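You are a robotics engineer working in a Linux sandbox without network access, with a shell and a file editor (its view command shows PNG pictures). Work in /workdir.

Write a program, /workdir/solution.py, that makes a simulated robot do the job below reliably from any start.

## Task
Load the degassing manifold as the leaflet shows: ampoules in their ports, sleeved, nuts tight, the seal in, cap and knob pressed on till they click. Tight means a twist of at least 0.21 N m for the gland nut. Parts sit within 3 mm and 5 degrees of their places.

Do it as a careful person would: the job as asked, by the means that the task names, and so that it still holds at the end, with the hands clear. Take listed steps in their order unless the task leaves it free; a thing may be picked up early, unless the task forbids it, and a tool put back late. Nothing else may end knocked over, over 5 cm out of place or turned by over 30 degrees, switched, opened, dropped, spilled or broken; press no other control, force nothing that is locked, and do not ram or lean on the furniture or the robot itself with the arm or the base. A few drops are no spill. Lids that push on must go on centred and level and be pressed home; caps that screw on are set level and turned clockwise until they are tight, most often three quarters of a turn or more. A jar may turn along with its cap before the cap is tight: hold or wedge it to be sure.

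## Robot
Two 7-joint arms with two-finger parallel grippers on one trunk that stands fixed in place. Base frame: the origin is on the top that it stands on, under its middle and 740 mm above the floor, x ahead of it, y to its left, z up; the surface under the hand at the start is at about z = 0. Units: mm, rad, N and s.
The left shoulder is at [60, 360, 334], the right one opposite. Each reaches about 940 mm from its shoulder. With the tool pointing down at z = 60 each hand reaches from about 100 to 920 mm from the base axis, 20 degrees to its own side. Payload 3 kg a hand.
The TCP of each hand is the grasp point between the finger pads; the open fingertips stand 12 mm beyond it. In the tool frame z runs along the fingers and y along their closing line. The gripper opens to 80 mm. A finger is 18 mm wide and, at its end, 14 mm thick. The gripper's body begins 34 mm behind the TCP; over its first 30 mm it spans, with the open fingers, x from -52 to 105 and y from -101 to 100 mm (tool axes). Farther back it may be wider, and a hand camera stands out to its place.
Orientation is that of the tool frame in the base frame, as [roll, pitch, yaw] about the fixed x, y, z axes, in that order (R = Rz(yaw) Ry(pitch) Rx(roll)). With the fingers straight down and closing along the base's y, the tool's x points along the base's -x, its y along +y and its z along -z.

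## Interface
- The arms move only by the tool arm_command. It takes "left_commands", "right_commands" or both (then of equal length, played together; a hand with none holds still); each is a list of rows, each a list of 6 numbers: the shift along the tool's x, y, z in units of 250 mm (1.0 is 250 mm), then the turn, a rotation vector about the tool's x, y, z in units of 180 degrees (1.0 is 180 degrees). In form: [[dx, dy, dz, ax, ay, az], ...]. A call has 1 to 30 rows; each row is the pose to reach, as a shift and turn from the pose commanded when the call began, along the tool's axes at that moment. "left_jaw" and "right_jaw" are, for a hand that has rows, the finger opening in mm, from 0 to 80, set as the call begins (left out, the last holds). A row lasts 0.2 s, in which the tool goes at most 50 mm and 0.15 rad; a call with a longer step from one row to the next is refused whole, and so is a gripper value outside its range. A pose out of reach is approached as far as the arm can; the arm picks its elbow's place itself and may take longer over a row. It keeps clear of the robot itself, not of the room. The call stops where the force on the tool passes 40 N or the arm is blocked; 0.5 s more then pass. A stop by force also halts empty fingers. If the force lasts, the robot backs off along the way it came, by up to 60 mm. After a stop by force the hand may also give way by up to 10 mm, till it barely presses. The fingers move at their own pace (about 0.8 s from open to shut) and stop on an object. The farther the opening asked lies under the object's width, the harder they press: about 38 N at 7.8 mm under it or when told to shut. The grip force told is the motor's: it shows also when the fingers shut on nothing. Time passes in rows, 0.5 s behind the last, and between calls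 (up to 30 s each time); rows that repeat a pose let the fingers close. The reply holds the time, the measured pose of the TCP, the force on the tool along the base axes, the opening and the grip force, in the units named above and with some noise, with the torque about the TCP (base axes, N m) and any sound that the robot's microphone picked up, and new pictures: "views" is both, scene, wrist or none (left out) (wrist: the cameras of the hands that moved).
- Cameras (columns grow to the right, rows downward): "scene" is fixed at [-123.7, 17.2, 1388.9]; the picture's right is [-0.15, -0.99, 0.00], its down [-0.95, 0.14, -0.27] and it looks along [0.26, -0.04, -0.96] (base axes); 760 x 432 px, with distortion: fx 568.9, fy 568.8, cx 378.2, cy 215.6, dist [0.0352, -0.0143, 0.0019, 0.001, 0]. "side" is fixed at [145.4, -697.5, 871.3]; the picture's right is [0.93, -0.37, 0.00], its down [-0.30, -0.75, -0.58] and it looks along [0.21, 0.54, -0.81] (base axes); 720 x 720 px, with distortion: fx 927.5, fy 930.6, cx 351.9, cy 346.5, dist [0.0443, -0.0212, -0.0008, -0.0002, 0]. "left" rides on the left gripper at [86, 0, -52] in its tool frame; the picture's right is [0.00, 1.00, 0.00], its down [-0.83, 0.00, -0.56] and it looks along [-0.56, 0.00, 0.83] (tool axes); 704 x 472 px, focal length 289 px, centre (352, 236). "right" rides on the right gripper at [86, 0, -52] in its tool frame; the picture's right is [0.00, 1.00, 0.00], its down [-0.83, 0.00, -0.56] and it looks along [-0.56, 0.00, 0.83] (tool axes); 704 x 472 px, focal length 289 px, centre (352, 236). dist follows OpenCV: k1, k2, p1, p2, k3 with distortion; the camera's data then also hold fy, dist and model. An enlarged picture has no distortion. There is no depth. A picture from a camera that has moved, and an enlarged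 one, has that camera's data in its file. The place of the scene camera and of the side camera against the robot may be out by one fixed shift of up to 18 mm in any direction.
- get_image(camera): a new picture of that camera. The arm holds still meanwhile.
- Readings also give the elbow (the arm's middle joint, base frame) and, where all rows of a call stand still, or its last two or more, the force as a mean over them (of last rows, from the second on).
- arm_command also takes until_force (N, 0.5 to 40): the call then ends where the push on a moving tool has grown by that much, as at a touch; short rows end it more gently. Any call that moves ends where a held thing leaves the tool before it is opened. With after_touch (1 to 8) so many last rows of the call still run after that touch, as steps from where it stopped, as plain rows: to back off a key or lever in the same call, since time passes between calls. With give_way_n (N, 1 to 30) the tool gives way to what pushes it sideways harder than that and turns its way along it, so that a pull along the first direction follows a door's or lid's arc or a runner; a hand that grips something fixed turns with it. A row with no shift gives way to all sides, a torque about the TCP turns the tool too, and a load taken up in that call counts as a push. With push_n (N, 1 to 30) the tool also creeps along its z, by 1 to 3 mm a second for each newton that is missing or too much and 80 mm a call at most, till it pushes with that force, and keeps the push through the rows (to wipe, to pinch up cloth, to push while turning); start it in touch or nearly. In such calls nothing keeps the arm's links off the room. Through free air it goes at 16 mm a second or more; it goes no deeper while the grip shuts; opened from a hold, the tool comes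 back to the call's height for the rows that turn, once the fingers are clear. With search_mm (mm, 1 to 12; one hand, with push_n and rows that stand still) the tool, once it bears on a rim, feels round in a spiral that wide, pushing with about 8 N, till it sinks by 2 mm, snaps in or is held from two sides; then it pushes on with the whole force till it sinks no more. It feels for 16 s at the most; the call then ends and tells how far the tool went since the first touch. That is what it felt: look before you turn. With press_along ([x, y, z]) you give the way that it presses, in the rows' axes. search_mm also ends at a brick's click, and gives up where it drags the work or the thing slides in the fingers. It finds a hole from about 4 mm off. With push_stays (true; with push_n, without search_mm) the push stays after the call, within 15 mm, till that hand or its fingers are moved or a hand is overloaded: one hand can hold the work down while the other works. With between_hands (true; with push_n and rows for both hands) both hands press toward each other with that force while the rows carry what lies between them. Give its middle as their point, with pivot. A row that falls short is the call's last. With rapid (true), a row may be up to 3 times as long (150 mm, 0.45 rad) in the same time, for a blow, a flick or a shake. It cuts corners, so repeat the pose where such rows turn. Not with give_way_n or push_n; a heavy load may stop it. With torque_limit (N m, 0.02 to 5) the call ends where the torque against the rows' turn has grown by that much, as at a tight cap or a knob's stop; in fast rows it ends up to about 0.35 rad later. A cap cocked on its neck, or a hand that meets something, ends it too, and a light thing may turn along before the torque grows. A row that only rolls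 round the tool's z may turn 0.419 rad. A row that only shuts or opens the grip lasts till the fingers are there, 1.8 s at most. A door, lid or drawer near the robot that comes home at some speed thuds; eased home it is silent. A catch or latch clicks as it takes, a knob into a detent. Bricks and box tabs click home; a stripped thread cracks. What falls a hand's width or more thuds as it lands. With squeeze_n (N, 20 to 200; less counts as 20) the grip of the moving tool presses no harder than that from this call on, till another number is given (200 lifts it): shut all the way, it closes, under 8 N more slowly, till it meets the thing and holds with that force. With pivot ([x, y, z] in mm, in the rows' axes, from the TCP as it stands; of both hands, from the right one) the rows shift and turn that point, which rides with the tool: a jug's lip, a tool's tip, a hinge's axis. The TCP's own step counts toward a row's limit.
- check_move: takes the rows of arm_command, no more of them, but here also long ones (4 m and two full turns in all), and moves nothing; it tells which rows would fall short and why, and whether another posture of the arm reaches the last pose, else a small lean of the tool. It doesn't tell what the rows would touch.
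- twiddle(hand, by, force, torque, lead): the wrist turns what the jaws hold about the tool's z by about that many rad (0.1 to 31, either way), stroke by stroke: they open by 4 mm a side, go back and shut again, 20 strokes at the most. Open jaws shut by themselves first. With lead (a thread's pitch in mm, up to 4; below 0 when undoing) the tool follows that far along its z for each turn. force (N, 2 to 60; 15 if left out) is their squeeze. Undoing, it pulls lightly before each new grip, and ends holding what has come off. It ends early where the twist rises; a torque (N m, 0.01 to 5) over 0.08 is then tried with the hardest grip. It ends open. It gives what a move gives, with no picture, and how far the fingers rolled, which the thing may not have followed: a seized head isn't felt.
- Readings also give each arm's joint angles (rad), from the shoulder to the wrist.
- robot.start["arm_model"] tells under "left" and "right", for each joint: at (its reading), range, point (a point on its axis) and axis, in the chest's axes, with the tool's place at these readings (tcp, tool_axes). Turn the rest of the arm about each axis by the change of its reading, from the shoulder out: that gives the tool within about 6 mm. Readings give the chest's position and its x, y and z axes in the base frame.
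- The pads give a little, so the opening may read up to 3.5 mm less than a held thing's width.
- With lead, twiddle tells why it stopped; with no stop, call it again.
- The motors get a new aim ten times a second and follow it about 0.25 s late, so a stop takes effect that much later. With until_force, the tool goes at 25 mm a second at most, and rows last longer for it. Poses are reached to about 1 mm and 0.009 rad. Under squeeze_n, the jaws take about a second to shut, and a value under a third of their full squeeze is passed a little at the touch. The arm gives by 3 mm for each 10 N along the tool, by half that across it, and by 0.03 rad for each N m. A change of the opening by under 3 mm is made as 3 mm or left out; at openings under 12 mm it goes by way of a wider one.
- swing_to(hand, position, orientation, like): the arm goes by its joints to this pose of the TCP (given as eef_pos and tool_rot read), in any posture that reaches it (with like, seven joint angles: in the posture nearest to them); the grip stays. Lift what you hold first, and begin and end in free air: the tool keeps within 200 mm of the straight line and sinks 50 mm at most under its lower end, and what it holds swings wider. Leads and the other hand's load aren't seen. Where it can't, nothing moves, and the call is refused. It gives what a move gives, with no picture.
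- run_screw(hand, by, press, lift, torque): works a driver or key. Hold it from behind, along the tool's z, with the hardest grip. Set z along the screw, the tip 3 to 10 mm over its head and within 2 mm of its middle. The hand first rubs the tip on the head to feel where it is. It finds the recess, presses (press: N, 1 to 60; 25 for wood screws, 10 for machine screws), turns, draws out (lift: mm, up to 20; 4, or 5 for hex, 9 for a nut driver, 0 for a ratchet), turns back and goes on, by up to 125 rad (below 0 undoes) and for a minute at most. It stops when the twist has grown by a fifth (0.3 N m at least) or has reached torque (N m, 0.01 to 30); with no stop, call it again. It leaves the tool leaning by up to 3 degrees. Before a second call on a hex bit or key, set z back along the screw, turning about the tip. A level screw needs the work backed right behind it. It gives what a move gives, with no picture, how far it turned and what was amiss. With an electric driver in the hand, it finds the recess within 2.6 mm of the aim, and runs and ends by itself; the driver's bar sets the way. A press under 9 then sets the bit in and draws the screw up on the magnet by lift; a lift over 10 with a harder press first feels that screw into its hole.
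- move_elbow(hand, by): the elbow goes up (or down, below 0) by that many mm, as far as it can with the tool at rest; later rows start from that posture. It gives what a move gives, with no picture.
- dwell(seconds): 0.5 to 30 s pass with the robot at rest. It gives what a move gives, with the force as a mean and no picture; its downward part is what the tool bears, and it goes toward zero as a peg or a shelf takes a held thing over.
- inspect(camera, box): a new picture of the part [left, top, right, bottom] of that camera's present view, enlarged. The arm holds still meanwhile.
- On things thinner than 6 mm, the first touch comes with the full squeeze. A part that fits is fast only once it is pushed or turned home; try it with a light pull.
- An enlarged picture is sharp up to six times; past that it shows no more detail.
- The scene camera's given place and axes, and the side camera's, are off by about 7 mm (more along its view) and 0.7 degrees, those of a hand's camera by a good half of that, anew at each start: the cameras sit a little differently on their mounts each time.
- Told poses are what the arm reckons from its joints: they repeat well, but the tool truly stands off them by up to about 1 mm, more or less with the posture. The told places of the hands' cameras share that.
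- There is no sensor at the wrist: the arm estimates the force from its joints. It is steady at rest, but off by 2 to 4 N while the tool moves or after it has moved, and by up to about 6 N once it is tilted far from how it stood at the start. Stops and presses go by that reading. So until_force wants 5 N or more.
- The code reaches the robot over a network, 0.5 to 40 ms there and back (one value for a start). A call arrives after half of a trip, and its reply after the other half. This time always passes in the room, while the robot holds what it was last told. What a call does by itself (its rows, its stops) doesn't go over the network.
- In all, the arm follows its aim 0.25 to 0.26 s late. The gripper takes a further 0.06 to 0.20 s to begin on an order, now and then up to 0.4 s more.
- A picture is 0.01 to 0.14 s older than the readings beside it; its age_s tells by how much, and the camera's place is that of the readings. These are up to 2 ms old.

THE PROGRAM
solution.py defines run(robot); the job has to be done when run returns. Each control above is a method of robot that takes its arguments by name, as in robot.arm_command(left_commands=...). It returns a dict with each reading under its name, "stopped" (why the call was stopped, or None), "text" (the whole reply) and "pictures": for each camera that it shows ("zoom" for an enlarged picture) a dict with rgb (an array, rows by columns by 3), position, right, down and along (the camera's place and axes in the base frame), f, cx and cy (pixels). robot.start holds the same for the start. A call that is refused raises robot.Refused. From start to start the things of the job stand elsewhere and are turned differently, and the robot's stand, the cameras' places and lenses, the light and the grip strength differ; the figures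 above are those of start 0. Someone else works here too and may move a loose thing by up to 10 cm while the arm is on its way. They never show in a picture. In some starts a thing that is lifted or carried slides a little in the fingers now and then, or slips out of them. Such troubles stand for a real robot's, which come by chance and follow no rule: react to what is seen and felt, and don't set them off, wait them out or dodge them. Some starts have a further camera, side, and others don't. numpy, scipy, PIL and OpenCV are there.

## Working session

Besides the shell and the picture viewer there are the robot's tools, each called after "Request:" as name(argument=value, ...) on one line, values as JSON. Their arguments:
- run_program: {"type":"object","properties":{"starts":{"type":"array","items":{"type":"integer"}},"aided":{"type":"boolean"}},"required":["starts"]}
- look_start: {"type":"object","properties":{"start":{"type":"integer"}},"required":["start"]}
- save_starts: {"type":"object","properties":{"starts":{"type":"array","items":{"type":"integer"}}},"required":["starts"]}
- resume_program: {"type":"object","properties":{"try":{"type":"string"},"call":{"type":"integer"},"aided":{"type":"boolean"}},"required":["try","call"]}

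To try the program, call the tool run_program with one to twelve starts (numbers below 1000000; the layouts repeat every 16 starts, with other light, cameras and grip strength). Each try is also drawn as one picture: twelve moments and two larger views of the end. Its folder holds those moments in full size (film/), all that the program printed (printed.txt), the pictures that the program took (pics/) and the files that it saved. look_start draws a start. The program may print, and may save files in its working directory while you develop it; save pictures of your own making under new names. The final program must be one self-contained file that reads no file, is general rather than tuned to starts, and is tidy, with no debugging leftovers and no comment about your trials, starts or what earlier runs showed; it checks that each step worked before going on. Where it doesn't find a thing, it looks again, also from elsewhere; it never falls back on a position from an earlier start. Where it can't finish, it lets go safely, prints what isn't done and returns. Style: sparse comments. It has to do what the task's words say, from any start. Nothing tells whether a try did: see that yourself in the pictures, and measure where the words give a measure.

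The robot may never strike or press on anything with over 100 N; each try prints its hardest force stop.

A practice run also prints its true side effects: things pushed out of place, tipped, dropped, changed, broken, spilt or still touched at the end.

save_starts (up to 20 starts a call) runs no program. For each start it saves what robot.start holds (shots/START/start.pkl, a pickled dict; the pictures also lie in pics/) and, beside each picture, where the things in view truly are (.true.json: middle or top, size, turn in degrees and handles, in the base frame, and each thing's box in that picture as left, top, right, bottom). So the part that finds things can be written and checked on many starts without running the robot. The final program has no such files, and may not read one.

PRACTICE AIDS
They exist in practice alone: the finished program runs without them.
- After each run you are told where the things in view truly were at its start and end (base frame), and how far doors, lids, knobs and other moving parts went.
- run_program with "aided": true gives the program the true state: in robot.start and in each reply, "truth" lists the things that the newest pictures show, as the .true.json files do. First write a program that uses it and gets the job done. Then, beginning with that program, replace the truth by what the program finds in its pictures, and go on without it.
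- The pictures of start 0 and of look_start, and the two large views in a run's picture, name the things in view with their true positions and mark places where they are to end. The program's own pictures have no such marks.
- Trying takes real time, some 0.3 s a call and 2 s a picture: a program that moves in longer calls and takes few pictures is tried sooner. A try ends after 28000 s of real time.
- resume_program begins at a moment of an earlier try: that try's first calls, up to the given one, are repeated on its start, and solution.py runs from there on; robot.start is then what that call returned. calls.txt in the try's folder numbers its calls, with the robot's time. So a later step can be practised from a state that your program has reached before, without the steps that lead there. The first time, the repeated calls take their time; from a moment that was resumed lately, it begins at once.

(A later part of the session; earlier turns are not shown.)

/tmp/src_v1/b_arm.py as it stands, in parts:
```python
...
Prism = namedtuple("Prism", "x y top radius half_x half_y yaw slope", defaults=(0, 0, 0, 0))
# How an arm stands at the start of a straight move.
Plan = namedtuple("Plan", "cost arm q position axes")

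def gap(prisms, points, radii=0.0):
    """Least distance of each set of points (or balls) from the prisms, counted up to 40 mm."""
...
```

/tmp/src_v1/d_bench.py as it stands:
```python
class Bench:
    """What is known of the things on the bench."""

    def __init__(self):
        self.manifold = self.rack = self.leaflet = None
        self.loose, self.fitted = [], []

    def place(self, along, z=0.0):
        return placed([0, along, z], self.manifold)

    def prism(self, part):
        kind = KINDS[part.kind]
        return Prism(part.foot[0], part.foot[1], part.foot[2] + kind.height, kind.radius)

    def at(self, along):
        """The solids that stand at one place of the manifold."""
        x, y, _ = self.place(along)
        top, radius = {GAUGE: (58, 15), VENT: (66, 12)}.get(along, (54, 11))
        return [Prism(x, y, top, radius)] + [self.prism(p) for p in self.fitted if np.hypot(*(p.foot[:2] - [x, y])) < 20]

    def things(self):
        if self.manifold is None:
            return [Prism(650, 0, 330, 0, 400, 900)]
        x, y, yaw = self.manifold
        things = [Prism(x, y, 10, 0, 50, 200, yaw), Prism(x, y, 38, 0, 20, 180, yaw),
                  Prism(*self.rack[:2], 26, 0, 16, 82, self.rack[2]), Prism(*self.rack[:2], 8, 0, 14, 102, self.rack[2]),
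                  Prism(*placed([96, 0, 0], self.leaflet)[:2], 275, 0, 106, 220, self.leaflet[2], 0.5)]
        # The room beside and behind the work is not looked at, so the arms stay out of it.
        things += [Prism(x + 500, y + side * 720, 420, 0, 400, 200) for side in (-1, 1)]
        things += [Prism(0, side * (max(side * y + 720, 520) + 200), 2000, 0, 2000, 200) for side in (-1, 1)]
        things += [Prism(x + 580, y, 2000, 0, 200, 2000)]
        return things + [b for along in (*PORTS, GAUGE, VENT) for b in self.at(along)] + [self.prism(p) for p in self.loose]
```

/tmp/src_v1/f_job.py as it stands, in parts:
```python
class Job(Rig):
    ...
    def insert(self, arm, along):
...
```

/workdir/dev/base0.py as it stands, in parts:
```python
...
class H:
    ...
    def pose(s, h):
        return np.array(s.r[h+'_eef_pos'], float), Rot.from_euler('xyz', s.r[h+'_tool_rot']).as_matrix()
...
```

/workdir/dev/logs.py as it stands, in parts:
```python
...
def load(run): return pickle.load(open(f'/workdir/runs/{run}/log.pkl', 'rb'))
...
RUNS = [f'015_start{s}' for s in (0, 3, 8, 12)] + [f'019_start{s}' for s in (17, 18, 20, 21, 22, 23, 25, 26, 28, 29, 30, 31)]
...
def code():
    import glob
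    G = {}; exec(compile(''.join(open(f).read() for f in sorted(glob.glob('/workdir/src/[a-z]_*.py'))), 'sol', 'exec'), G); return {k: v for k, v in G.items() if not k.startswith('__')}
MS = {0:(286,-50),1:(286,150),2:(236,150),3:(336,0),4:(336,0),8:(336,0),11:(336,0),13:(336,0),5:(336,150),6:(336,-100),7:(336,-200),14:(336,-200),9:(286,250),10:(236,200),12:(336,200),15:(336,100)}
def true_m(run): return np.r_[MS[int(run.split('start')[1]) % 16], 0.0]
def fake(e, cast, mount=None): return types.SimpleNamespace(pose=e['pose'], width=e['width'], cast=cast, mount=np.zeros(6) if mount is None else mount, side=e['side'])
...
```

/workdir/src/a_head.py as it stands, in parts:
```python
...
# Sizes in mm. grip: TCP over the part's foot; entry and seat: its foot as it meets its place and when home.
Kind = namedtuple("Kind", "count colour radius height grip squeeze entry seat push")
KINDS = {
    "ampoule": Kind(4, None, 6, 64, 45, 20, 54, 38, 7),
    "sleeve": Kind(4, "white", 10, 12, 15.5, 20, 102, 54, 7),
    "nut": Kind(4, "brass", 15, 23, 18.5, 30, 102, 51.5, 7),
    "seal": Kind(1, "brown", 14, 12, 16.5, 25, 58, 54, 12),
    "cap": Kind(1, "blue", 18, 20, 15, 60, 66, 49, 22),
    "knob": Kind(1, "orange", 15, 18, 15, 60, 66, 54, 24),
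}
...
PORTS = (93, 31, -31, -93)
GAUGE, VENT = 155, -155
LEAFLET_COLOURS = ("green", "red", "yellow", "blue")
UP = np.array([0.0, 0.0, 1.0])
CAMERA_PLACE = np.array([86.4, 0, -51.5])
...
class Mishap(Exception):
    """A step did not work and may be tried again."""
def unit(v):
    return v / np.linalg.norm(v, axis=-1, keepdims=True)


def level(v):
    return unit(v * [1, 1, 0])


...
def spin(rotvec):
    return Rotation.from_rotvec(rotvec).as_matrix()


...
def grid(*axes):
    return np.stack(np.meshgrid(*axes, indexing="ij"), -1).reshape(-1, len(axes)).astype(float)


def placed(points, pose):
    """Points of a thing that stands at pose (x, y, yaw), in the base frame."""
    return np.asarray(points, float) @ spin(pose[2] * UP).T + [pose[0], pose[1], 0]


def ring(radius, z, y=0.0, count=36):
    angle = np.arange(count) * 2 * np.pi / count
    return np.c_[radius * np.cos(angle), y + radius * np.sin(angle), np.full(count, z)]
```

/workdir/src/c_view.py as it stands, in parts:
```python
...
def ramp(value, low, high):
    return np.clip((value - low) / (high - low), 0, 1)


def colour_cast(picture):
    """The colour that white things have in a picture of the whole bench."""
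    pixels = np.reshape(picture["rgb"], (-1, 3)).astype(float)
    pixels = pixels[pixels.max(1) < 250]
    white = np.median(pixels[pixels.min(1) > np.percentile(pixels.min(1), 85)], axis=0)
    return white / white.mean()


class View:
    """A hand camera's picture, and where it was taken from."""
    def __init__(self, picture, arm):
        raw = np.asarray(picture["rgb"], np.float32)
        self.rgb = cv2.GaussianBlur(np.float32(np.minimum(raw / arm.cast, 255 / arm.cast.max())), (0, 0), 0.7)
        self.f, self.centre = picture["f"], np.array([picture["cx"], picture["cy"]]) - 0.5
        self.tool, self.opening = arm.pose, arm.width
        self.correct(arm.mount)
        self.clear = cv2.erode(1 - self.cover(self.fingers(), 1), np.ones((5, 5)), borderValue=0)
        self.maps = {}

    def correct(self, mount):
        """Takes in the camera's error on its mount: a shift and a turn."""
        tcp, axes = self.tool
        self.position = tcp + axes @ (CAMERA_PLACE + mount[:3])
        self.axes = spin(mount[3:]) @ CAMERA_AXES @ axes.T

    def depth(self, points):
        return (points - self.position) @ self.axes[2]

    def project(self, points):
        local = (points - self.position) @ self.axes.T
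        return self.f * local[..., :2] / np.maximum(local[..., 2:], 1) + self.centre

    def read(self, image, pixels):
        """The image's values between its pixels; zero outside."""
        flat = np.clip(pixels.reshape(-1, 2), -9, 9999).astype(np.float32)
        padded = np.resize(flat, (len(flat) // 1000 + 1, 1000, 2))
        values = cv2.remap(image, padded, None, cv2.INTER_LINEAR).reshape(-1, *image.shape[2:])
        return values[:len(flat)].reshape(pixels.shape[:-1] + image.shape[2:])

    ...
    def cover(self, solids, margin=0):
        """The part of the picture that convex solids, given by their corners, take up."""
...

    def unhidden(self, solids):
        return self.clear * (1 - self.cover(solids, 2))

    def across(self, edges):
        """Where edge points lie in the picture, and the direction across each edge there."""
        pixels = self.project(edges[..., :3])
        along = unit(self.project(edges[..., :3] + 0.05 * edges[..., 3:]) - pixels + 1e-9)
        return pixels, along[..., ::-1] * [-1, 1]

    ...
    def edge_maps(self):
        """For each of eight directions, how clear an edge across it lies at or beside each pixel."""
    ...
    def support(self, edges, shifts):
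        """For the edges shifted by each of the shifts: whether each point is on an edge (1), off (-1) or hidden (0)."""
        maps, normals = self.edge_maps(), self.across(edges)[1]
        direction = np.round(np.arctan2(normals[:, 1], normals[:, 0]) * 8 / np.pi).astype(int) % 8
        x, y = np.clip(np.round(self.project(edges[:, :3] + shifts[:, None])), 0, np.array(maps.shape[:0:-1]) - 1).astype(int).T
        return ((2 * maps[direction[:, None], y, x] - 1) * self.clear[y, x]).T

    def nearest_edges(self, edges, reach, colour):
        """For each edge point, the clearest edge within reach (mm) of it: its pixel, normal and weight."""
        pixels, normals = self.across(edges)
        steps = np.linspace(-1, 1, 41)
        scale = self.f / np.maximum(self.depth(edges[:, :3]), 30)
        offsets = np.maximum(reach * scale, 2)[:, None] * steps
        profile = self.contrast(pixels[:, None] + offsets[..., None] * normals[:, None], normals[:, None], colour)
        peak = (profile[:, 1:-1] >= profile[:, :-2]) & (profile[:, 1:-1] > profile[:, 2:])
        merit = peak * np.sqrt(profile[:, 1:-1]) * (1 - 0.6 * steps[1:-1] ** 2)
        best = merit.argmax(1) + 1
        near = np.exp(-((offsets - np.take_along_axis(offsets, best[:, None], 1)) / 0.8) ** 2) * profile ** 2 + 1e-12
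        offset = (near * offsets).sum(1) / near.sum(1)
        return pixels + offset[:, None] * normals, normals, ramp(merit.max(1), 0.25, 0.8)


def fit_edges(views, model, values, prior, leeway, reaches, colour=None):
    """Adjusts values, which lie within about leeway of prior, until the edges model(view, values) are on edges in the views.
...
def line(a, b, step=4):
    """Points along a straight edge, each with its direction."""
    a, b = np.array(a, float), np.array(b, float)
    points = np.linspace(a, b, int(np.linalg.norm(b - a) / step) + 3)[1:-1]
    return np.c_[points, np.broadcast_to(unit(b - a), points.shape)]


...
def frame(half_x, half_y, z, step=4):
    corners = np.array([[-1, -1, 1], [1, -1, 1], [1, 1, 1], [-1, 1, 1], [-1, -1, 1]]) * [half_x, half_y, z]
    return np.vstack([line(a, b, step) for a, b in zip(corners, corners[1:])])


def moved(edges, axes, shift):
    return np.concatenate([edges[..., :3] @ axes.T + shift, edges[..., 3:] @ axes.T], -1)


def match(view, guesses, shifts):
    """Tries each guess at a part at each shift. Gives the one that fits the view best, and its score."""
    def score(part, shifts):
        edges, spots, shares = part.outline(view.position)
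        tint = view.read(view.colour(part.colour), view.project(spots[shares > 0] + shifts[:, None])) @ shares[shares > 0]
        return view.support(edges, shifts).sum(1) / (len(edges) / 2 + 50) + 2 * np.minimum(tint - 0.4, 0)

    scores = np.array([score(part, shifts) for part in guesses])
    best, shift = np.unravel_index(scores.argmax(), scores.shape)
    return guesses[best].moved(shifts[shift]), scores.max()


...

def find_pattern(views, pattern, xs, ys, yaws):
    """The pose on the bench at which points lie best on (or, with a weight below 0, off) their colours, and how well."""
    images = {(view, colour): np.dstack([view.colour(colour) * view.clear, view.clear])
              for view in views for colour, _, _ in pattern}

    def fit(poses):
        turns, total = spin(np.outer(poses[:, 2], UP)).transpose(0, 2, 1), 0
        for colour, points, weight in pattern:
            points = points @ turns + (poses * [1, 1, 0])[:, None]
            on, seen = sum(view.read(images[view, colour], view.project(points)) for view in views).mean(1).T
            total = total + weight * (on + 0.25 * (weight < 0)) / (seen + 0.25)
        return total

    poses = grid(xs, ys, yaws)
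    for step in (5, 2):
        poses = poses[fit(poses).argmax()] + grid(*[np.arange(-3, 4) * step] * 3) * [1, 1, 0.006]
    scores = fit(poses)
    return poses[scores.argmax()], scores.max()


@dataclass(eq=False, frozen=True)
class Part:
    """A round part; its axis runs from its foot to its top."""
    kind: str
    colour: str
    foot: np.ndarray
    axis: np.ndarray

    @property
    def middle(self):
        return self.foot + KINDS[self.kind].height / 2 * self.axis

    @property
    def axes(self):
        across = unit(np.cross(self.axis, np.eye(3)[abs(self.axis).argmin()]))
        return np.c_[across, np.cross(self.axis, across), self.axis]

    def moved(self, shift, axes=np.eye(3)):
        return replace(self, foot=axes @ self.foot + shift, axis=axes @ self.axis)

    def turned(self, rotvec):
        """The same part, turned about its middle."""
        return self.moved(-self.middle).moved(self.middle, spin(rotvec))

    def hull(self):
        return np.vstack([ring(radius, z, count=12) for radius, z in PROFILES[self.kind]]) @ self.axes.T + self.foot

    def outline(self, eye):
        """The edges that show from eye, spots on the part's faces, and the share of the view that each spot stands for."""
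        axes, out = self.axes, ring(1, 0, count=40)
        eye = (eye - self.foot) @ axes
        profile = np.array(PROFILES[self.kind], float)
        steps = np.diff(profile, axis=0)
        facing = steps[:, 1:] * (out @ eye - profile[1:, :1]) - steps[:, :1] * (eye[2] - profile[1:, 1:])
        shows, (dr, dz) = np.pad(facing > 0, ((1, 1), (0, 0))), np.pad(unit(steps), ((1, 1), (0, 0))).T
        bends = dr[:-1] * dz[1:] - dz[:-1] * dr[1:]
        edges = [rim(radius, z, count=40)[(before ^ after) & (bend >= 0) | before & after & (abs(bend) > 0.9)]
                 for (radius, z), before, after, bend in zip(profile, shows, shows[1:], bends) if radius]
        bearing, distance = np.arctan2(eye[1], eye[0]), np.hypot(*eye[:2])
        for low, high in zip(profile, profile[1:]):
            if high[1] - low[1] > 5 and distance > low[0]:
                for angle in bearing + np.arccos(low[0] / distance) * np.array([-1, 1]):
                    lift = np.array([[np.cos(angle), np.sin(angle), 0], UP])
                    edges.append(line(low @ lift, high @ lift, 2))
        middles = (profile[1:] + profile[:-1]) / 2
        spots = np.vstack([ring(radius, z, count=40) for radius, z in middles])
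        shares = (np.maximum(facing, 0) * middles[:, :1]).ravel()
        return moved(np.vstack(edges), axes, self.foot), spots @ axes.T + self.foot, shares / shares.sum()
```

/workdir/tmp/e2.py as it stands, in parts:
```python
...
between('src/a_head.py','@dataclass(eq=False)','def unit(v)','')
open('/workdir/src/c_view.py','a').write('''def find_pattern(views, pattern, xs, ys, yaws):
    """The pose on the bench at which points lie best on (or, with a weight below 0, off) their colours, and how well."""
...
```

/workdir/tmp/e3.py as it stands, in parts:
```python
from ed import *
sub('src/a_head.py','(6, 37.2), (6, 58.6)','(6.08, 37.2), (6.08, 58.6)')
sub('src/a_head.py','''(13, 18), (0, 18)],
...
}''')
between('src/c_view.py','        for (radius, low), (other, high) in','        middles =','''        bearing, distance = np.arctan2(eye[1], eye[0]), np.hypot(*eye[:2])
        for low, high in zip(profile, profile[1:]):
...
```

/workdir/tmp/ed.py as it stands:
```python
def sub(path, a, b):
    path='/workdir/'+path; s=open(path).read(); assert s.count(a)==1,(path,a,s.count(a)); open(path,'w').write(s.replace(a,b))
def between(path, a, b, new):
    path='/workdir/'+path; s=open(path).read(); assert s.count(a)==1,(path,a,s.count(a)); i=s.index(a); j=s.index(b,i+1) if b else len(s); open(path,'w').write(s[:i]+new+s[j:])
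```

View /workdir/tmp/a.png

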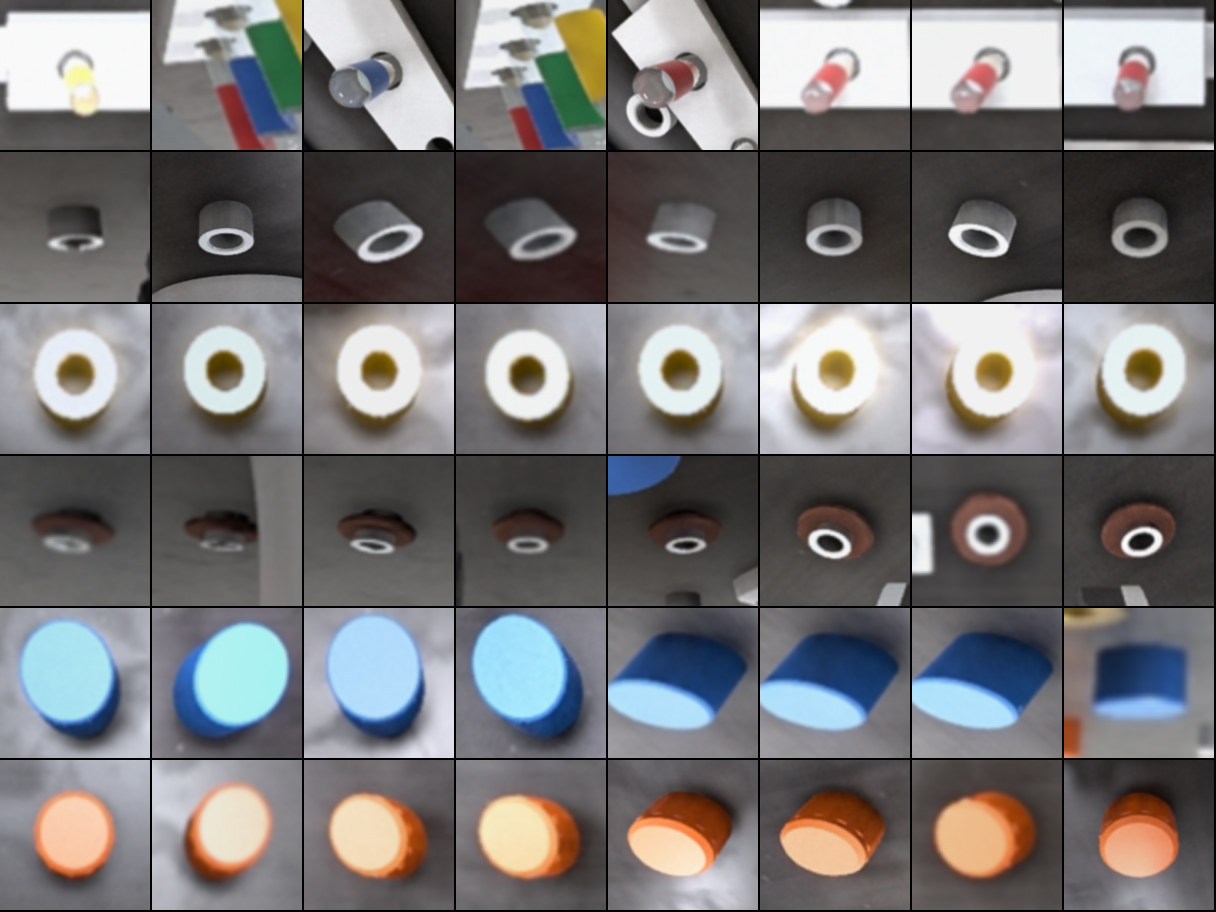

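```bash
cd /workdir && for d in runs/015_* runs/019_*; do grep -H "in hand" $d/out.txt | python3 -c "
import sys,re
for l in sys.stdin:
    m=re.search(r'change \[(.*?)\] tilt (\S+) w (\S+)',l)
    if not m: print(l.strip()); continue
    c=[float(x) for x in m[1].split()]
    if max(map(abs,c))>1.6 or float(m[2])>0: print(l.strip()[5:150])
"; done; grep -h "seated" runs/019_*/out.txt | awk '{print $4}' | sort | uniq -c; grep -h "seated cap\|seated knob\|seated seal" runs/019_*/out.txt | cut -c1-140; cat dev/mock.py
```

```text
015_start3/out.txt:184 228.4 in hand [ 0.14 -0.64 17.5 ] change [ 0.24 -0.64  0.3 ] tilt 1 w 20.2
015_start3/out.txt:452 588.7 in hand [-1.28  0.42 16.5 ] change [-1.34  0.42 -0.1 ] tilt 1 w 27.1
015_start8/out.txt:78 107.8 in hand [ 0.52  0.11 62.9 ] change [ 0.07  0.11 13.  ] tilt 1 w 11.1
015_start8/out.txt:452 602.0 in hand [-0.13  0.15 16.3 ] change [ 0.04  0.15 -0.1 ] tilt 2 w 26.2
019_start17/out.txt:152 197.7 in hand [-0.09  0.26 44.4 ] change [-0.19  0.26 -0.2 ] tilt 1 w 11.5
019_start17/out.txt:453 634.6 in hand [ 0.34  0.09 16.5 ] change [ 0.63  0.09 -0.2 ] tilt 1 w 26.9
019_start18/out.txt:548 755.5 in hand [-0.11  0.01 16.1 ] change [-0.16  0.01  0.2 ] tilt 1 w 27.0
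019_start20/out.txt:109 143.6 in hand [-0.19  0.01 55.4 ] change [-0.4   0.01 10.1 ] tilt 0 w 11.3
019_start20/out.txt:143 181.2 in hand [-0.5   0.23 55.  ] change [-0.88  0.23  9.8 ] tilt 1 w 11.3
019_start25/out.txt:205 266.7 in hand [ 0.48  0.09 16.3 ] change [ 0.48  0.09 -0.4 ] tilt 1 w 20.2
019_start25/out.txt:523 745.3 in hand [-0.14  0.21 17.8 ] change [-0.07  0.21 -0.  ] tilt 1 w 28.6
019_start28/out.txt:113 166.2 in hand [-0.31  0.09 44.9 ] change [-0.4   0.09 -0.  ] tilt 1 w 11.5
019_start28/out.txt:147 205.2 in hand [-0.51  0.5  45.6 ] change [-0.72  0.5   0.2 ] tilt 1 w 11.5
019_start28/out.txt:164 224.8 in hand [-0.69  0.22 44.7 ] change [-1.08  0.22 -0.4 ] tilt 1 w 11.5
019_start28/out.txt:455 647.9 in hand [ 0.78  0.63 15.8 ] change [ 0.84  0.63 -0.4 ] tilt 1 w 26.3
019_start29/out.txt:376 510.6 in hand [ 0.4 -0.7 16.5] change [ 0.49 -0.7  -0.1 ] tilt 1 w 26.6
019_start31/out.txt:62 83.0 in hand [-0.09  0.14 44.8 ] change [-0.09  0.14 -0.2 ] tilt 1 w 11.5
     48 ampoule
      7 cap
      7 knob
     37 nut
      7 seal
     45 sleeve
455 638.0 seated seal 155 [ 0.2  0.8 53.8] [-1.6 -0.2  7.4] None False
474 660.8 seated cap 155 [ 0.1 -0.4 49.2] [0.1 0.2 1.2] stopped in row 20  True
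493 684.6 seated knob -155 [-0.5 -0.5 53.4] [-6.6  5.  18.9] None True
550 759.0 seated seal 155 [ 0.3  0.8 54.2] [ 2.6  3.2 11.9] None False
569 785.9 seated cap 155 [-0.3  0.2 49.5] [ 0.7 -7.8 19.5] None True
588 808.4 seated knob -155 [-0.1  0.1 53.8] [0.9 2.3 2.1] stopped in row 17  True
480 676.4 seated seal 155 [-0.2 -0.1 54.4] [ 1.3 -0.2  0.4] stopped in row 9 ( False
516 714.9 seated cap 155 [-0.5  0.6 49.3] [-0.2 -1.   0.3] stopped in row 20  True
535 737.1 seated knob -155 [-0.2 -0.2 54.8] [-4.8  9.9 17.4] None False
486 697.9 seated seal 155 [-0.3  0.5 54. ] [ 0.1 -1.2  2.5] stopped in row 9 ( False
507 729.3 seated cap 155 [-0.1  0.1 49.3] [-3.9 -9.7 16. ] None True
525 750.6 seated knob -155 [ 0.2 -0.1 53.5] [ 0.6 -2.1  1.3] stopped in row 17  True
457 651.4 seated seal 155 [ 0.4  0.4 54.5] [-1.5 -4.   9.9] None False
476 678.0 seated cap 155 [ 0.3 -0.6 49.3] [ 0.   0.3 -0.3] stopped in row 20  True
494 698.5 seated knob -155 [ 0.1 -0.1 54. ] [-2.4 -1.   0.5] stopped in row 17  True
378 514.2 seated seal 155 [ 0.   0.  53.8] [-0.1 -1.7  1.5] stopped in row 9 ( False
397 536.7 seated cap 155 [-0.4  0.4 49.3] [-0.2 -1.6  2.3] stopped in row 20  True
415 557.9 seated knob -155 [-0.1 -0.4 53.5] [-5.4  7.3 19.4] None False
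424 604.3 seated seal 155 [ 0.7  0.8 54.1] [ 1.1 -3.6 10.8] None False
441 625.1 seated cap 155 [ 0.1 -0.4 49.1] [ 1.1 -0.6  2.6] stopped in row 20  True
459 646.7 seated knob -155 [-0.1 -0.4 53.8] [0.8 0.1 0.5] stopped in row 17  True
import sys,os,pickle,copy,time,numpy as np,runpy
sys.path.insert(0,'/workdir/tmp'); from truth import truth
from scipy.spatial.transform import Rotation as Rot
os.makedirs('/tmp/mock',exist_ok=True)
class Refused(Exception): pass
class Mock:
    Refused=Refused
    def __init__(s,n,G):
        s.G=G; s.start=pickle.load(open(f'/workdir/shots/{n}/start.pkl','rb')); s.T=copy.deepcopy(truth(n)); s.start['truth']=s.T
        s.arms={h:G['Arm'](s.start,h) for h in('left','right')}; s.t=0; s.held={}; s.turn=0
    def reply(s,stopped=None,text=''):
        r=dict(stopped=stopped,text=text,time=round(s.t,1))
        for h,a in s.arms.items():
            r[h+'_eef_pos']=a.pose[0].tolist(); r[h+'_tool_rot']=Rot.from_matrix(a.pose[1]).as_euler('xyz').tolist(); r[h+'_joint angles']=a.q.tolist()
            r[h+'_gripper_width']=a.width; r[h+'_ft_force']=[0,0,0]; r[h+'_moment']=[0,0,0]; r[h+'_finger_force']=0
            if h in s.held:
                t,off=s.held[h]; c=a.pose[0]+a.pose[1]@off; t['centre']=c.tolist(); t['foot_top_z']=[c[2]-t['size'][2]/2,c[2]+t['size'][2]/2]
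        return r
    def swing_to(s,hand,position,orientation,like):
        a=s.arms[hand]; s.t+=1+1.3*abs(a.q-like).max(); a.q=np.array(like); a.pose=np.array(position),Rot.from_euler('xyz',orientation).as_matrix(); return s.reply()
    def arm_command(s,**k):
        h='left' if 'left_commands' in k else 'right'; a=s.arms[h]; rows=np.array(k[h+'_commands']); assert len(rows)<=30
        d=np.diff(np.vstack([np.zeros(6),rows]),axis=0); assert np.linalg.norm(d[:,:3],axis=1).max()*250<=50.01,'step'
        assert np.linalg.norm(d[:,3:],axis=1).max()*np.pi<=(0.419 if not abs(d[:,:5]).any() else 0.15),'turn'
        if h+'_jaw' in k:
            old=a.width; a.width=k[h+'_jaw']
            if h in s.held:
                t=s.held.pop(h)[0]
                if t['foot_top_z'][0]<5: t['centre'][2]=t['size'][2]/2; t['foot_top_z']=[0,t['size'][2]]
            if a.width==0:
                for t in s.T:
                    if t['size'][0]<40 and (abs((np.array(t['centre'])-a.pose[0])@np.c_[np.cross(a.pose[1][:,1],[0,0,1]),a.pose[1][:,1]])<[9,old/2]).all() and abs(t['centre'][2]-a.pose[0][2])<19 and (h not in s.held or t['size'][0]>a.width):
                        s.held[h]=t,(np.array(t['centre'])-a.pose[0])@a.pose[1]*[1,0,1]; a.width=t['size'][0]
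        p,R=a.pose; s.t+=0.5+0.2*len(rows)
        for r in rows:
            pose=p+R@r[:3]*250,R@Rot.from_rotvec(r[3:]*np.pi).as_matrix()
            q,ok=a.solve(pose[0][None],pose[1][None],a.q[None],8)
            if not ok[0] or a.freedom(q[0])<0: return s.reply(None,'out of reach')
            if a.width==80 and pose[0][2]<40 and abs(pose[0][2]-a.pose[0][2])<.1:
                for t in s.T:
                    if t['size'][0]<40 and np.linalg.norm(np.array(t['centre'][:2])-a.pose[0][:2])<32: t['centre']=(t['centre']+pose[0]-a.pose[0]).tolist()
            a.q=q[0]; a.pose=pose
        if 'torque_limit' in k: return s.reply('torque')
        return s.reply()
    def get_image(s,camera): return dict(pictures={camera:dict(s.start['pictures'][camera],rgb=np.zeros((2,2,3)))},truth=copy.deepcopy(s.T),text='',stopped=None)
    def inspect(s,camera,box): r=s.get_image(camera); r['pictures']={'zoom':r['pictures'][camera]}; return r
for n in map(int,sys.argv[1:]):
    os.makedirs(f'/tmp/mock/{n}',exist_ok=True); os.chdir(f'/tmp/mock/{n}')
    G=runpy.run_path('/workdir/solution.py'); m=Mock(n,G); t=time.time(); G['run'](m)
    o=open('out.txt').read(); print(n,'FAILED' not in o,'sim',round(m.t),'cpu',round(time.time()-t),'swings',o.count('swing'),'mishaps',o.count('MISHAP'),'strokes',o.count('stroke'),flush=True)
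```

```bash
cd /workdir && for d in runs/019_* runs/015_*; do grep -A4 "seated knob" $d/out.txt | grep -v swing | cut -c1-150 | sed "s/^/${d:5} /"; done; ls runs/019_start17; cat runs/019_start17/printed.txt | head
```

```text
019_start17 493 684.6 seated knob -155 [-0.5 -0.5 53.4] [-6.6  5.  18.9] None True
019_start17 497 688.2 verify [('vent knob', [286.0, -5.0, 63.0], 0, [54.0, 72.0])]
019_start17 498 690.7 DONE
019_start18 588 808.4 seated knob -155 [-0.1  0.1 53.8] [0.9 2.3 2.1] stopped in row 17  True
019_start18 592 811.1 verify [('vent knob', [236.0, -5.0, 63.0], 0, [54.0, 72.0])]
019_start18 593 813.7 DONE
019_start23 535 737.1 seated knob -155 [-0.2 -0.2 54.8] [-4.8  9.9 17.4] None False
019_start23 539 740.5 verify [('vent knob', [336.0, -355.0, 64.0], 0, [55.0, 73.0])]
019_start23 541 745.0 DONE
019_start25 525 750.6 seated knob -155 [ 0.2 -0.1 53.5] [ 0.6 -2.1  1.3] stopped in row 17  True
019_start25 529 753.4 verify [('vent knob', [286.0, 95.0, 63.0], 0, [54.0, 72.0])]
019_start25 530 755.8 DONE
019_start28 494 698.5 seated knob -155 [ 0.1 -0.1 54. ] [-2.4 -1.   0.5] stopped in row 17  True
019_start28 498 701.3 verify [('vent knob', [336.0, 45.0, 63.0], 0, [54.0, 72.0])]
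019_start28 499 704.5 DONE
019_start29 415 557.9 seated knob -155 [-0.1 -0.4 53.5] [-5.4  7.3 19.4] None False
019_start29 419 561.8 verify [('vent knob', [335.0, -155.0, 64.0], 0, [55.0, 73.0])]
019_start29 420 564.4 DONE
019_start31 459 646.7 seated knob -155 [-0.1 -0.4 53.8] [0.8 0.1 0.5] stopped in row 17  True
019_start31 463 649.7 verify [('vent knob', [336.0, -55.0, 63.0], 0, [54.0, 72.0])]
019_start31 464 652.2 DONE
015_start0 520 699.9 seated knob -155 [ 0.1 -0.4 53.5] [-2.9  7.2 17.1] None True
015_start0 524 703.1 verify [('vent knob', [286.0, -205.0, 63.0], 0, [54.0, 72.0])]
015_start0 525 707.7 DONE
015_start3 491 640.4 seated knob -155 [-0.3  0.1 53.4] [-0.1 -0.1 -0.6] stopped in row 17 (left hand): the force on the tool changed by as much as was asked; the
015_start3 495 643.3 verify [('vent knob', [336.0, -155.0, 63.0], 0, [54.0, 72.0])]
015_start3 496 646.1 DONE
015_start8 491 655.7 seated knob -155 [-0.1 -0.8 53.8] [-3.9  6.9 18.6] None False
015_start8 495 659.2 verify [('vent knob', [336.0, -155.0, 64.0], 0, [55.0, 73.0])]
015_start8 496 661.9 DONE
calls.txt
film
film.png
log.pkl
out.txt
pics
printed.txt
solution.py
```

```bash
cd /workdir && cat > tmp/e4.py <<'E'
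from ed import *
sub('src/a_head.py','Kind(4, "white", 10, 12, 15.5,','Kind(4, "white", 10, 12, 16,')
sub('src/a_head.py','Kind(4, "brass", 15, 23, 18.5,','Kind(4, "brass", 15, 23, 20,')
sub('src/a_head.py','18, 20, 15, 60','18, 20, 16, 60')
sub('src/a_head.py','15, 18, 15, 60','15, 18, 16, 60')
sub('src/a_head.py','GAUGE, VENT = 155, -155\n','GAUGE, VENT = 155, -155\nFITTINGS = {**dict.fromkeys(PORTS, "port"), GAUGE: "gauge", VENT: "vent"}\n')
sub('src/b_arm.py','"cost arm q position axes")','"cost arm q position axes opening", defaults=(None,))')
sub('src/c_view.py','''        self.f, self.centre =''','''        self.glare = np.float32(raw.max(2) > 248)
        self.f, self.centre =''')
sub('src/c_view.py','''    def project(self''','''    def scale(self, points):
        """Pixels to a millimetre."""
        return self.f / np.maximum(self.depth(points), 30)

    def shows_well(self, points):
        steepness = unit(self.position - points)[..., 2]
        return (self.scale(points) * steepness > 0.55) & (steepness > 0.45) & (self.read(self.clear, self.project(points)) > 0.9)

    def project(self''')
sub('src/c_view.py','''        scale = self.f / np.maximum(self.depth(edges[:, :3]), 30)
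        offsets = np.maximum(reach * scale, 2)[:, None] * steps''','''        offsets = np.maximum(reach * self.scale(edges[:, :3]), 2)[:, None] * steps''')
sub('src/c_view.py','''    def unhidden(self, solids):
        return self.clear * (1 - self.cover(solids, 2))

''','')
between('src/c_view.py','def match(view','def find_pattern(','')
i=open('/workdir/src/c_view.py').read(); k=i.index('@dataclass(eq=False, frozen=True)'); part=i[k:]; open('/workdir/src/c_view.py','w').write(i[:k])
part=part.replace('''    @property
    def axes(self):''','''    @property
    def upright(self):
        return self.axis[2] > 0.7

    @property
    def lying(self):
        return abs(self.axis[2]) <= 0.7

    @property
    def heading(self):
        return np.arctan2(self.axis[1], self.axis[0])

    @property
    def prism(self):
        kind, (x, y, z) = KINDS[self.kind], self.middle
        if self.lying:
            return Prism(x, y, z + kind.radius, 0, kind.height / 2, kind.radius, self.heading)
        return Prism(x, y, z + kind.height / 2, kind.radius)

    @property
    def axes(self):''').replace('''    def hull(self):''','''    def width(self, direction):
        kind, along = KINDS[self.kind], min(1, abs(self.axis @ direction))
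        return kind.height * along + 2 * kind.radius * np.sqrt(1 - along ** 2)

    def resting(self, spot):
        """The same part as it comes to rest with its middle over the spot."""
        part = replace(self, axis=level(self.axis) if self.lying else UP * np.sign(self.axis[2]))
        return part.moved(spot + part.width(UP) / 2 * UP - part.middle)

    def hull(self):''')
part+='''def match(view, guesses, *spans):
    """Tries each guess at a part, shifted within the spans (x, y, z; from, to). Gives the best fit and its score."""
    step = min(1.5, 2.5 / view.scale(guesses[0].middle))
    shifts = grid(*[np.arange(np.ceil(low / step), np.floor(high / step) + 1) * step for low, high in spans])

    def score(part):
        edges, spots, shares = part.outline(view.position)
        pixels = view.project(spots + shifts[:, None])
        tint = np.maximum(view.read(view.colour(part.colour), pixels), 0.45 * view.read(view.glare, pixels)) @ shares
        return view.support(edges, shifts).sum(1) / (len(edges) / 2 + 50) + np.interp(tint, [0, 0.4, 1], [-0.9, 0, 0.2])

    scores = np.array([score(part) for part in guesses])
    best, shift = np.unravel_index(scores.argmax(), scores.shape)
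    return guesses[best].moved(shifts[shift]), scores.max()


def fit_pose(views, edges, pivot, leeway, reaches, colour=None):
    """The shift, and the turn about the upright through pivot, that put edges where the views show them."""
    def model(view, values):
        change = values * leeway
        return moved(edges[view] - np.r_[pivot, 0, 0, 0], spin(change[3] * UP), pivot + change[:3])

    values, share = fit_edges(views, model, np.zeros(4), np.zeros(4), np.ones(4), reaches, colour)
    return values[:3] * leeway[:3], values[3] * leeway[3], share


def adjust(view, part, leeway):
    edges = view.unhidden(part.outline(view.position)[0])
    shift, turn, _ = fit_pose([view], {view: edges}, part.middle, np.array(leeway), (2, 1, 0.7))
    return part.turned(turn * UP).moved(shift)


'''
part=part.replace('''        return moved(np.vstack(edges), axes, self.foot), spots @ axes.T + self.foot, shares / shares.sum()''','''        return moved(np.vstack(edges), axes, self.foot), spots[shares > 0] @ axes.T + self.foot, shares[shares > 0] / shares.sum()''')
open('/workdir/src/c_wpart.py','w').write(part)
sub('src/c_view.py','''    def across(self''','''    def unhidden(self, edges, solids=()):
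        return edges[self.read(self.clear * (1 - self.cover(solids, 2)), self.project(edges[:, :3])) > 0.9]

    def across(self''')
open('/workdir/src/d_bench.py','w').write('''class Bench:
    """What is known of the things on the bench, and how it is found in pictures."""

    HOLES = grid([0], [-63, -21, 21, 63], [0])
    LEAFLET_FACE = np.array([[1, 0, 0], [0, 1, 0], [0.51, 0, 1]])
    FAIR_MATCH = 0.45

    def __init__(self):
        self.manifold = self.rack = self.leaflet = None
        self.loose, self.fitted = [], []

    def place(self, along, z=0.0):
        return placed([0, along, z], self.manifold)

    def floor(self, point):
        """The spot under a point that a part would rest on: on the bench, or on the manifold's plate."""
        x, y, _ = (point - self.place(0)) @ spin(self.manifold[2] * UP)
        return np.r_[point[:2], 10 if abs(x) < 50 and abs(y) < 200 else 0]

    def named(self, name, colour):
        return [p for p in self.loose if (p.kind, p.colour) == (name, colour)]

    def missing(self):
        known = [(p.kind, p.colour) for p in self.loose + self.fitted]
        wanted = [(name, colour) for name, colour, _ in STEPS]
        return [sort for sort in dict.fromkeys(wanted) if known.count(sort) < wanted.count(sort)]

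    def at(self, along):
        """The solids that stand at one place of the manifold."""
        x, y, _ = self.place(along)
        top, radius = {GAUGE: (58, 15), VENT: (66, 12)}.get(along, (54, 11))
        return [Prism(x, y, top, radius)] + [p.prism for p in self.fitted if np.hypot(*(p.foot[:2] - [x, y])) < 20]

    def things(self):
        if self.manifold is None:
            return [Prism(650, 0, 330, 0, 400, 900)]
        x, y, yaw = self.manifold
        things = [Prism(x, y, 10, 0, 50, 200, yaw), Prism(x, y, 38, 0, 20, 180, yaw),
                  Prism(*self.rack[:2], 26, 0, 16, 82, self.rack[2]), Prism(*self.rack[:2], 8, 0, 14, 102, self.rack[2]),
                  Prism(*placed([96, 0, 0], self.leaflet)[:2], 275, 0, 106, 220, self.leaflet[2], 0.5)]
        # The room beside and behind the work is not looked at, so the arms stay out of it.
        things += [Prism(x + 500, y + side * 720, 420, 0, 400, 200) for side in (-1, 1)]
        things += [Prism(0, side * (max(side * y + 720, 520) + 200), 2000, 0, 2000, 200) for side in (-1, 1)]
        things += [Prism(x + 580, y, 2000, 0, 200, 2000)]
        return things + [b for along in FITTINGS for b in self.at(along)] + [p.prism for p in self.loose]

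    def find_fixtures(self, views):
        """Finds the manifold, the rack and the leaflet roughly, and tells whether all three were there."""
        border = lambda *size: frame(*size, step=20)[:, :3]
        face = lambda ys, zs: grid([0], ys, zs) @ self.LEAFLET_FACE
        yaws, ys, zs = np.linspace(-0.6, 0.6, 13), np.linspace(-200, 200, 11), np.linspace(20, 180, 5)
        plate = [("blue", border(43, 193, 10), 1), ("blue", border(58, 208, 0), -1), ("white", border(12, 170, 38), 0.5)]
        manifold, plate_fit = find_pattern(views, plate, np.arange(150, 600, 12), np.arange(-400, 401, 12), yaws)
        x, y, yaw = manifold
        beside = np.vstack([grid([-30, 30], np.linspace(-80, 80, 9), [10]), grid([-10, 0, 10], [-120, 120], [0])])
        rack = [("white", border(10, 74, 25), 1), ("white", beside, -1), ("blue", border(30, 100, 10), -1)]
        rack, rack_fit = find_pattern(views, rack, x + np.arange(-200, 250, 8), y + np.arange(-200, 201, 8), yaw + yaws[3:-3])
        leaflet = [("white", np.vstack([face(ys, [8]), face([-204, 204], zs)]), 1),
                   ("white", np.vstack([face(ys, [0]) - [10, 0, 0], face([-220, 220], zs)]), -1)]
        leaflet, leaflet_fit = find_pattern(views, leaflet, x + np.arange(80, 350, 8), y + np.arange(-200, 201, 8), yaws[3:-3])
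        if min(plate_fit / 2, rack_fit, leaflet_fit) > 0.3:
            self.manifold, self.rack, self.leaflet = manifold, rack, leaflet
        return self.manifold is not None

    def refine_fixtures(self, views):
        def refine(pose, edges):
            pivot = pose * [1, 1, 0]
            edges = {view: view.unhidden(moved(edges, spin(pose[2] * UP), pivot)) for view in views}
            shift, turn, _ = fit_pose(views, edges, pivot, np.array([10, 10, 0, 0.05]), (14, 8, 4, 3), "white")
            return pose + np.r_[shift[:2], turn]

        corners = np.array([[0, 210, 200], [0, 210, 0], [0, -210, 0], [0, -210, 200]]) @ self.LEAFLET_FACE
        self.rack = refine(self.rack, frame(15, 80, 25))
        self.leaflet = refine(self.leaflet, np.vstack([line(a, b) for a, b in zip(corners, corners[1:])]))

    def manifold_edges(self, view, hiding=()):
        """The edges of the manifold and its load that show in a view."""
        parts = [Part(name, None, self.place(along), UP) for along, name in FITTINGS.items()] + self.fitted
        hiding, edges = list(hiding), []
        for part in sorted(parts, key=lambda p: np.linalg.norm(p.hull().mean(0) - view.position)):
            capped = any(p.kind in ("nut", "cap") and p is not part and np.linalg.norm((p.foot - part.foot)[:2]) < 9 for p in parts)
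            if part.kind != "ampoule" and not capped:
                edges.append(view.unhidden(part.outline(view.position)[0], hiding))
            hiding.append(part.hull())
        for half_x, half_y, top in ((20, 180, 38), (50, 200, 10)):
            edges.append(view.unhidden(moved(frame(half_x, half_y, top), spin(self.manifold[2] * UP), self.place(0)), hiding))
            hiding.append(placed(grid([-half_x, half_x], [-half_y, half_y], [10, top]), self.manifold))
        return np.vstack(edges)

    def fit_mount(self, views):
        """How a camera sits on its hand, from views of the manifold taken round the tool's axis. Sets the manifold right."""
        def model(view, values):
            view.correct(values[:6])
            return moved(edges[view], spin(values[8] * UP), np.r_[values[6:8], 0])

        prior = values = np.r_[np.zeros(6), self.manifold]
        leeway = np.array([4, 4, 4, 0.006, 0.006, 0.006, 10, 10, 0.05])
        for top, reaches, colour in ((11, (25, 15, 8, 5), "blue"), (39, (4, 3, 2), None), (99, (1.5, 1, 1), None)):
            back = spin(-self.manifold[2] * UP)
            edges = {view: moved(self.manifold_edges(view), back, -back @ self.place(0)) for view in views}
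            edges = {view: found[found[:, 2] < top] for view, found in edges.items()}
            values, share = fit_edges(views, model, values, prior, leeway, reaches, colour)
            self.manifold = values[6:]
        if share < 0.5:
            self.manifold = prior[6:]
            raise Mishap("the manifold is not seen clearly")
        return values[:6]

    def find_place(self, view, along, hiding):
        """Where a place of the manifold is, as this view and the arm's readings have it."""
        edges = self.manifold_edges(view, hiding)
        shifts = grid(np.arange(-3, 3.1, 0.5), np.arange(-3, 3.1, 0.5), [-1, 0, 1])
        rough = shifts[(view.support(edges, shifts).sum(1) - 0.3 * (shifts ** 2).sum(1)).argmax()]
        pivot = self.place(along) + rough
        edges = {view: edges + np.r_[rough, 0, 0, 0]}
        shift, _, share = fit_pose([view], edges, pivot, np.array([1.5, 1.5, 1, 0.01]), (1.5, 1, 0.7))
        if share < 0.35:
            raise Mishap("its place is not seen clearly")
        return pivot + shift

    def recognise(self, view, guesses, span):
        """Notes down the part, if one of the guesses fits the view within span of where it is."""
        part, score = match(view, guesses, (-span, span), (-span, span), (0, 0))
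        if score < self.FAIR_MATCH:
            return None
        if part.lying:
            part = match(view, [part.turned(turn * UP) for turn in np.linspace(-0.2, 0.2, 7)], (-2, 2), (-2, 2), (0, 0))[0]
        part = adjust(view, part, (3, 3, 0, 0.1 * part.lying))
        self.loose = [p for p in self.loose if np.linalg.norm(p.middle - part.middle) > 17] + [part]
        self.scores.append((part, score))
        return part

    def locate(self, view, part):
        """Looks for a known part where it was. Forgets it if it is not there."""
        self.loose.remove(part)
        flipped = replace(part, foot=2 * part.middle - part.foot, axis=-part.axis)
        return self.recognise(view, [part, flipped] if part.kind in ONE_WAY_UP else [part], 10)

    def guesses(self, spot, sorts):
        """The ways in which a part may stand over a spot, or one of the given sorts lie there."""
        parts = [Part(name, kind.colour, spot, sign * UP) for name, kind in KINDS.items() if kind.colour
                 for sign in ((1, -1) if name in ONE_WAY_UP else (1,))]
        parts += [Part(name, colour, spot, axis) for name, colour in sorts if name != "seal" for axis in ring(1, 0, count=24)]
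        parts = [part.resting(spot) for part in parts]
        return [part.moved((spot - part.hull().mean(0)) * [1, 1, 0]) for part in parts]

    def find_parts(self, view, hiding, thorough=False):
        """Brings the loose parts up to date from a view. A thorough look also finds those that have fallen."""
        box = lambda pose, half_x, half_y, top: placed(grid([-half_x, half_x], [-half_y, half_y], [0, top]), pose)
        hiding = hiding + [box(self.manifold, 20, 180, 72), box(self.manifold, 7, 100, 102), box(self.rack, 15, 100, 25),
                           box(self.rack, 7, 70, 64), placed(grid([0, 190], [-210, 210], [0, 265]) @ self.LEAFLET_FACE, self.leaflet)]
        hidden = view.cover(hiding, 2)
        for part in list(self.loose):
            spot = part.middle * [1, 1, 0]
            if part in self.loose and view.shows_well(part.hull()).all() and not view.read(hidden, view.project(spot)):
                self.locate(view, part)
        for hole in placed(self.HOLES, self.rack):
            colours = [colour for name, colour in self.missing() if name == "ampoule"]
            if colours and view.shows_well(hole + 45 * UP) and gap([p.prism for p in self.loose], hole[None]) > 3:
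                self.recognise(view, [Part("ampoule", colour, hole, UP) for colour in LEAFLET_COLOURS], 7)
        if not thorough:
            hiding.append(box(self.manifold, 50, 200, 10))
        for seed in self.busy_spots(view, hiding):
            floors = {self.floor(seed + step)[2] if thorough else 0 for step in ring(15, 0, count=4)}
            self.recognise(view, [guess for z in floors for guess in self.guesses(np.r_[seed[:2], z], self.missing() * thorough)], 16)

    def busy_spots(self, view, hiding):
        """Spots of the bench, one after the other, where the view has edges that nothing known accounts for."""
        xs, ys = np.arange(-30, self.leaflet[0] + 160, 3), self.manifold[1] + np.arange(-560, 561, 3)
        spots = grid(xs, ys, [12])
        pixels, weight = view.project(spots), view.shows_well(spots) * view.scale(spots)
        edges = cv2.GaussianBlur(ramp(view.edge_maps().max(0), 0.5, 1), (0, 0), 1.5) * (1 - view.cover(hiding, 4))
        for _ in range(60):
            unknown = edges * (1 - view.cover([p.hull() for p in self.loose], 5))
            busy = cv2.GaussianBlur((view.read(unknown, pixels) * weight).reshape(len(xs), -1), (0, 0), 3.5)
            if busy.max() < 0.12:
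                return
            spot = spots[busy.argmax()]
            weight = weight * (np.linalg.norm(spots - spot, axis=1) > 18)
            yield spot


''')
sub('src/a_head.py','''UP = np''','''STEPS = ([("ampoule", colour, along) for colour, along in zip(LEAFLET_COLOURS, PORTS)]
         + [(name, KINDS[name].colour, along) for name in ("sleeve", "nut") for along in PORTS]
         + [("seal", "brown", GAUGE), ("cap", "blue", GAUGE), ("knob", "orange", VENT)])
ONE_WAY_UP = ("nut", "cap", "knob")
UP = np''')
sub('src/a_head.py','"count colour radius','"colour radius')
s=open('/workdir/src/a_head.py').read().replace('Kind(4, ','Kind(').replace('Kind(1, ','Kind('); open('/workdir/src/a_head.py','w').write(s)
E
cd tmp && python3 e4.py && cd .. && sed -i 's/\[a-z\]_\*\.py/[a-z]_*.py/' dev/build.sh && cat dev/build.sh && cat >> dev/logs.py <<'E'
NAMES = {'ampoule': 'ampoule', 'seal sleeve': 'sleeve', 'gland nut': 'nut', 'port seal': 'seal', 'port cap': 'cap', 'vent knob': 'knob'}
def kind_of(t): return next((v for k, v in NAMES.items() if t['name'].endswith(k)), None)
E
cat > tmp/v8.py <<'E'
import sys; sys.path.insert(0,'/workdir/dev'); from logs import *; G=code(); globals().update(G)
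import time
OUT={}
for r in RUNS:
    L=load(r); M=true_m(r); t=time.time()
    cast={e['side']:colour_cast(e['pic']) for e in L[:2]}
    O=[View(e['pic'],fake(e,cast[e['side']])) for e in L[:2]]
    b=Bench(); assert b.find_fixtures(O); ms=[]; mount={}
    for side in ('right','left'):
        V=[View(e['pic'],fake(e,cast[side])) for e in L if e['side']==side and e['by']=='calibrate']
        mount[side]=b.fit_mount(V); ms.append(b.manifold)
    b.manifold=np.mean(ms,0)
    for v,e in zip(O,L): v.correct(mount[e['side']])
    b.refine_fixtures(O)
    T=[t_ for e in L for t_ in e['truth'] if 'leaflet' in t_['name']]
    lt=b.leaflet
    if T: T=T[0]; yaw=np.radians(T['yaw']+90); lt=np.r_[placed([-96,0,0],[*T['centre'][:2],yaw])[:2],yaw]
    k=[1,1,1000]
    print(r,(ms[0]-M)*k,(ms[1]-M)*k,(b.rack-M-[120,0,0])*k,(b.leaflet-lt)*k,round(time.time()-t,1))
    OUT[r]=cast,mount,b.manifold,b.rack,b.leaflet
pickle.dump(OUT,open('/tmp/fix.pkl','wb'))
E
python3 tmp/v8.py
```

```text
#!/bin/bash
cd /workdir; cat src/[a-z]_*.py > solution.py; [ -n "$1" ] && cat dev/$1.py >> solution.py; python3 -m py_compile solution.py; wc -l solution.py
015_start0 [-0.12  0.04 -6.3 ] [ 0.13 -0.08 -0.28] [  2.71 -15.58   0.5 ] [ 1.85 -3.68 -0.38] 1.3
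015_start3 [ 1.19 -0.62 10.68] [0.1  0.85 0.55] [-1.16 11.36  0.59] [-1.5   0.99  3.86] 1.3
015_start8 [ 0.3  -0.57  2.27] [-0.36 -0.48  2.28] [ 0.74  0.   -0.2 ] [ 0.18  0.24 -3.02] 1.2
015_start12 [ 0.81 -0.7  -3.94] [ 0.91 -0.92  1.05] [ 1.8   6.83 -2.76] [ 1.56  0.65 -9.94] 1.2
019_start17 [-0.42 -0.68 -9.53] [ 0.3   0.51 -7.11] [ -2.47 -12.4   77.8 ] [ 0.48 -2.07 -8.08] 1.3
019_start18 [-0.05 -0.25 -2.17] [-0.18  0.2  -4.52] [ 1.49  9.02 -2.36] [ 0.13 -2.99  0.45] 1.2
019_start20 [ 0.45 -0.69  6.8 ] [ 0.3  -0.1   2.19] [ 1.31 -7.23 -0.71] [0.12 1.56 2.42] 1.2
019_start21 [0.59 0.74 1.6 ] [-0.15 -0.08  4.73] [ 0.47 13.47  7.68] [-0.68  2.36  2.46] 1.2
019_start22 [ 0.01 -0.49 -2.04] [ 0.03 -0.1   5.59] [  1.17 -13.35  -4.44] [0.99 2.73 2.58] 1.3
019_start23 [ 0.38 -0.23  4.13] [-0.94 -0.32 -4.59] [ 0.83  8.37 16.02] [-2.34  1.29 -5.26] 1.2
019_start25 [ 0.31 -0.22 -3.09] [ 1.21  0.32 -9.43] [1.3  5.53 1.79] [ 0.22 -3.3  -8.97] 1.3
019_start26 [ 0.52  0.07 -1.97] [ 0.21  0.25 -2.22] [ -1.58 -11.17  68.16] [-0.53 -1.78 -2.89] 1.2
019_start28 [ 0.93 -0.21 -4.71] [ 0.25 -0.36  7.44] [ 1.71 -9.65  6.26] [ 0.96  3.36 -9.16] 1.3
019_start29 [ 0.87 -0.16  1.21] [ 0.5   0.04 -0.16] [0.88 7.63 9.52] [ 1.34 -1.85  5.16] 1.2
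019_start30 [-0.29  0.04  0.39] [-0.23  0.02  2.52] [ 1.71 10.16  0.09] [0.87 0.69 2.06] 1.3
019_start31 [-0.05 -0.14 -2.43] [-0.25  0.28  0.83] [  0.48  12.75 -10.06] [0. 0. 0.] 1.3
```

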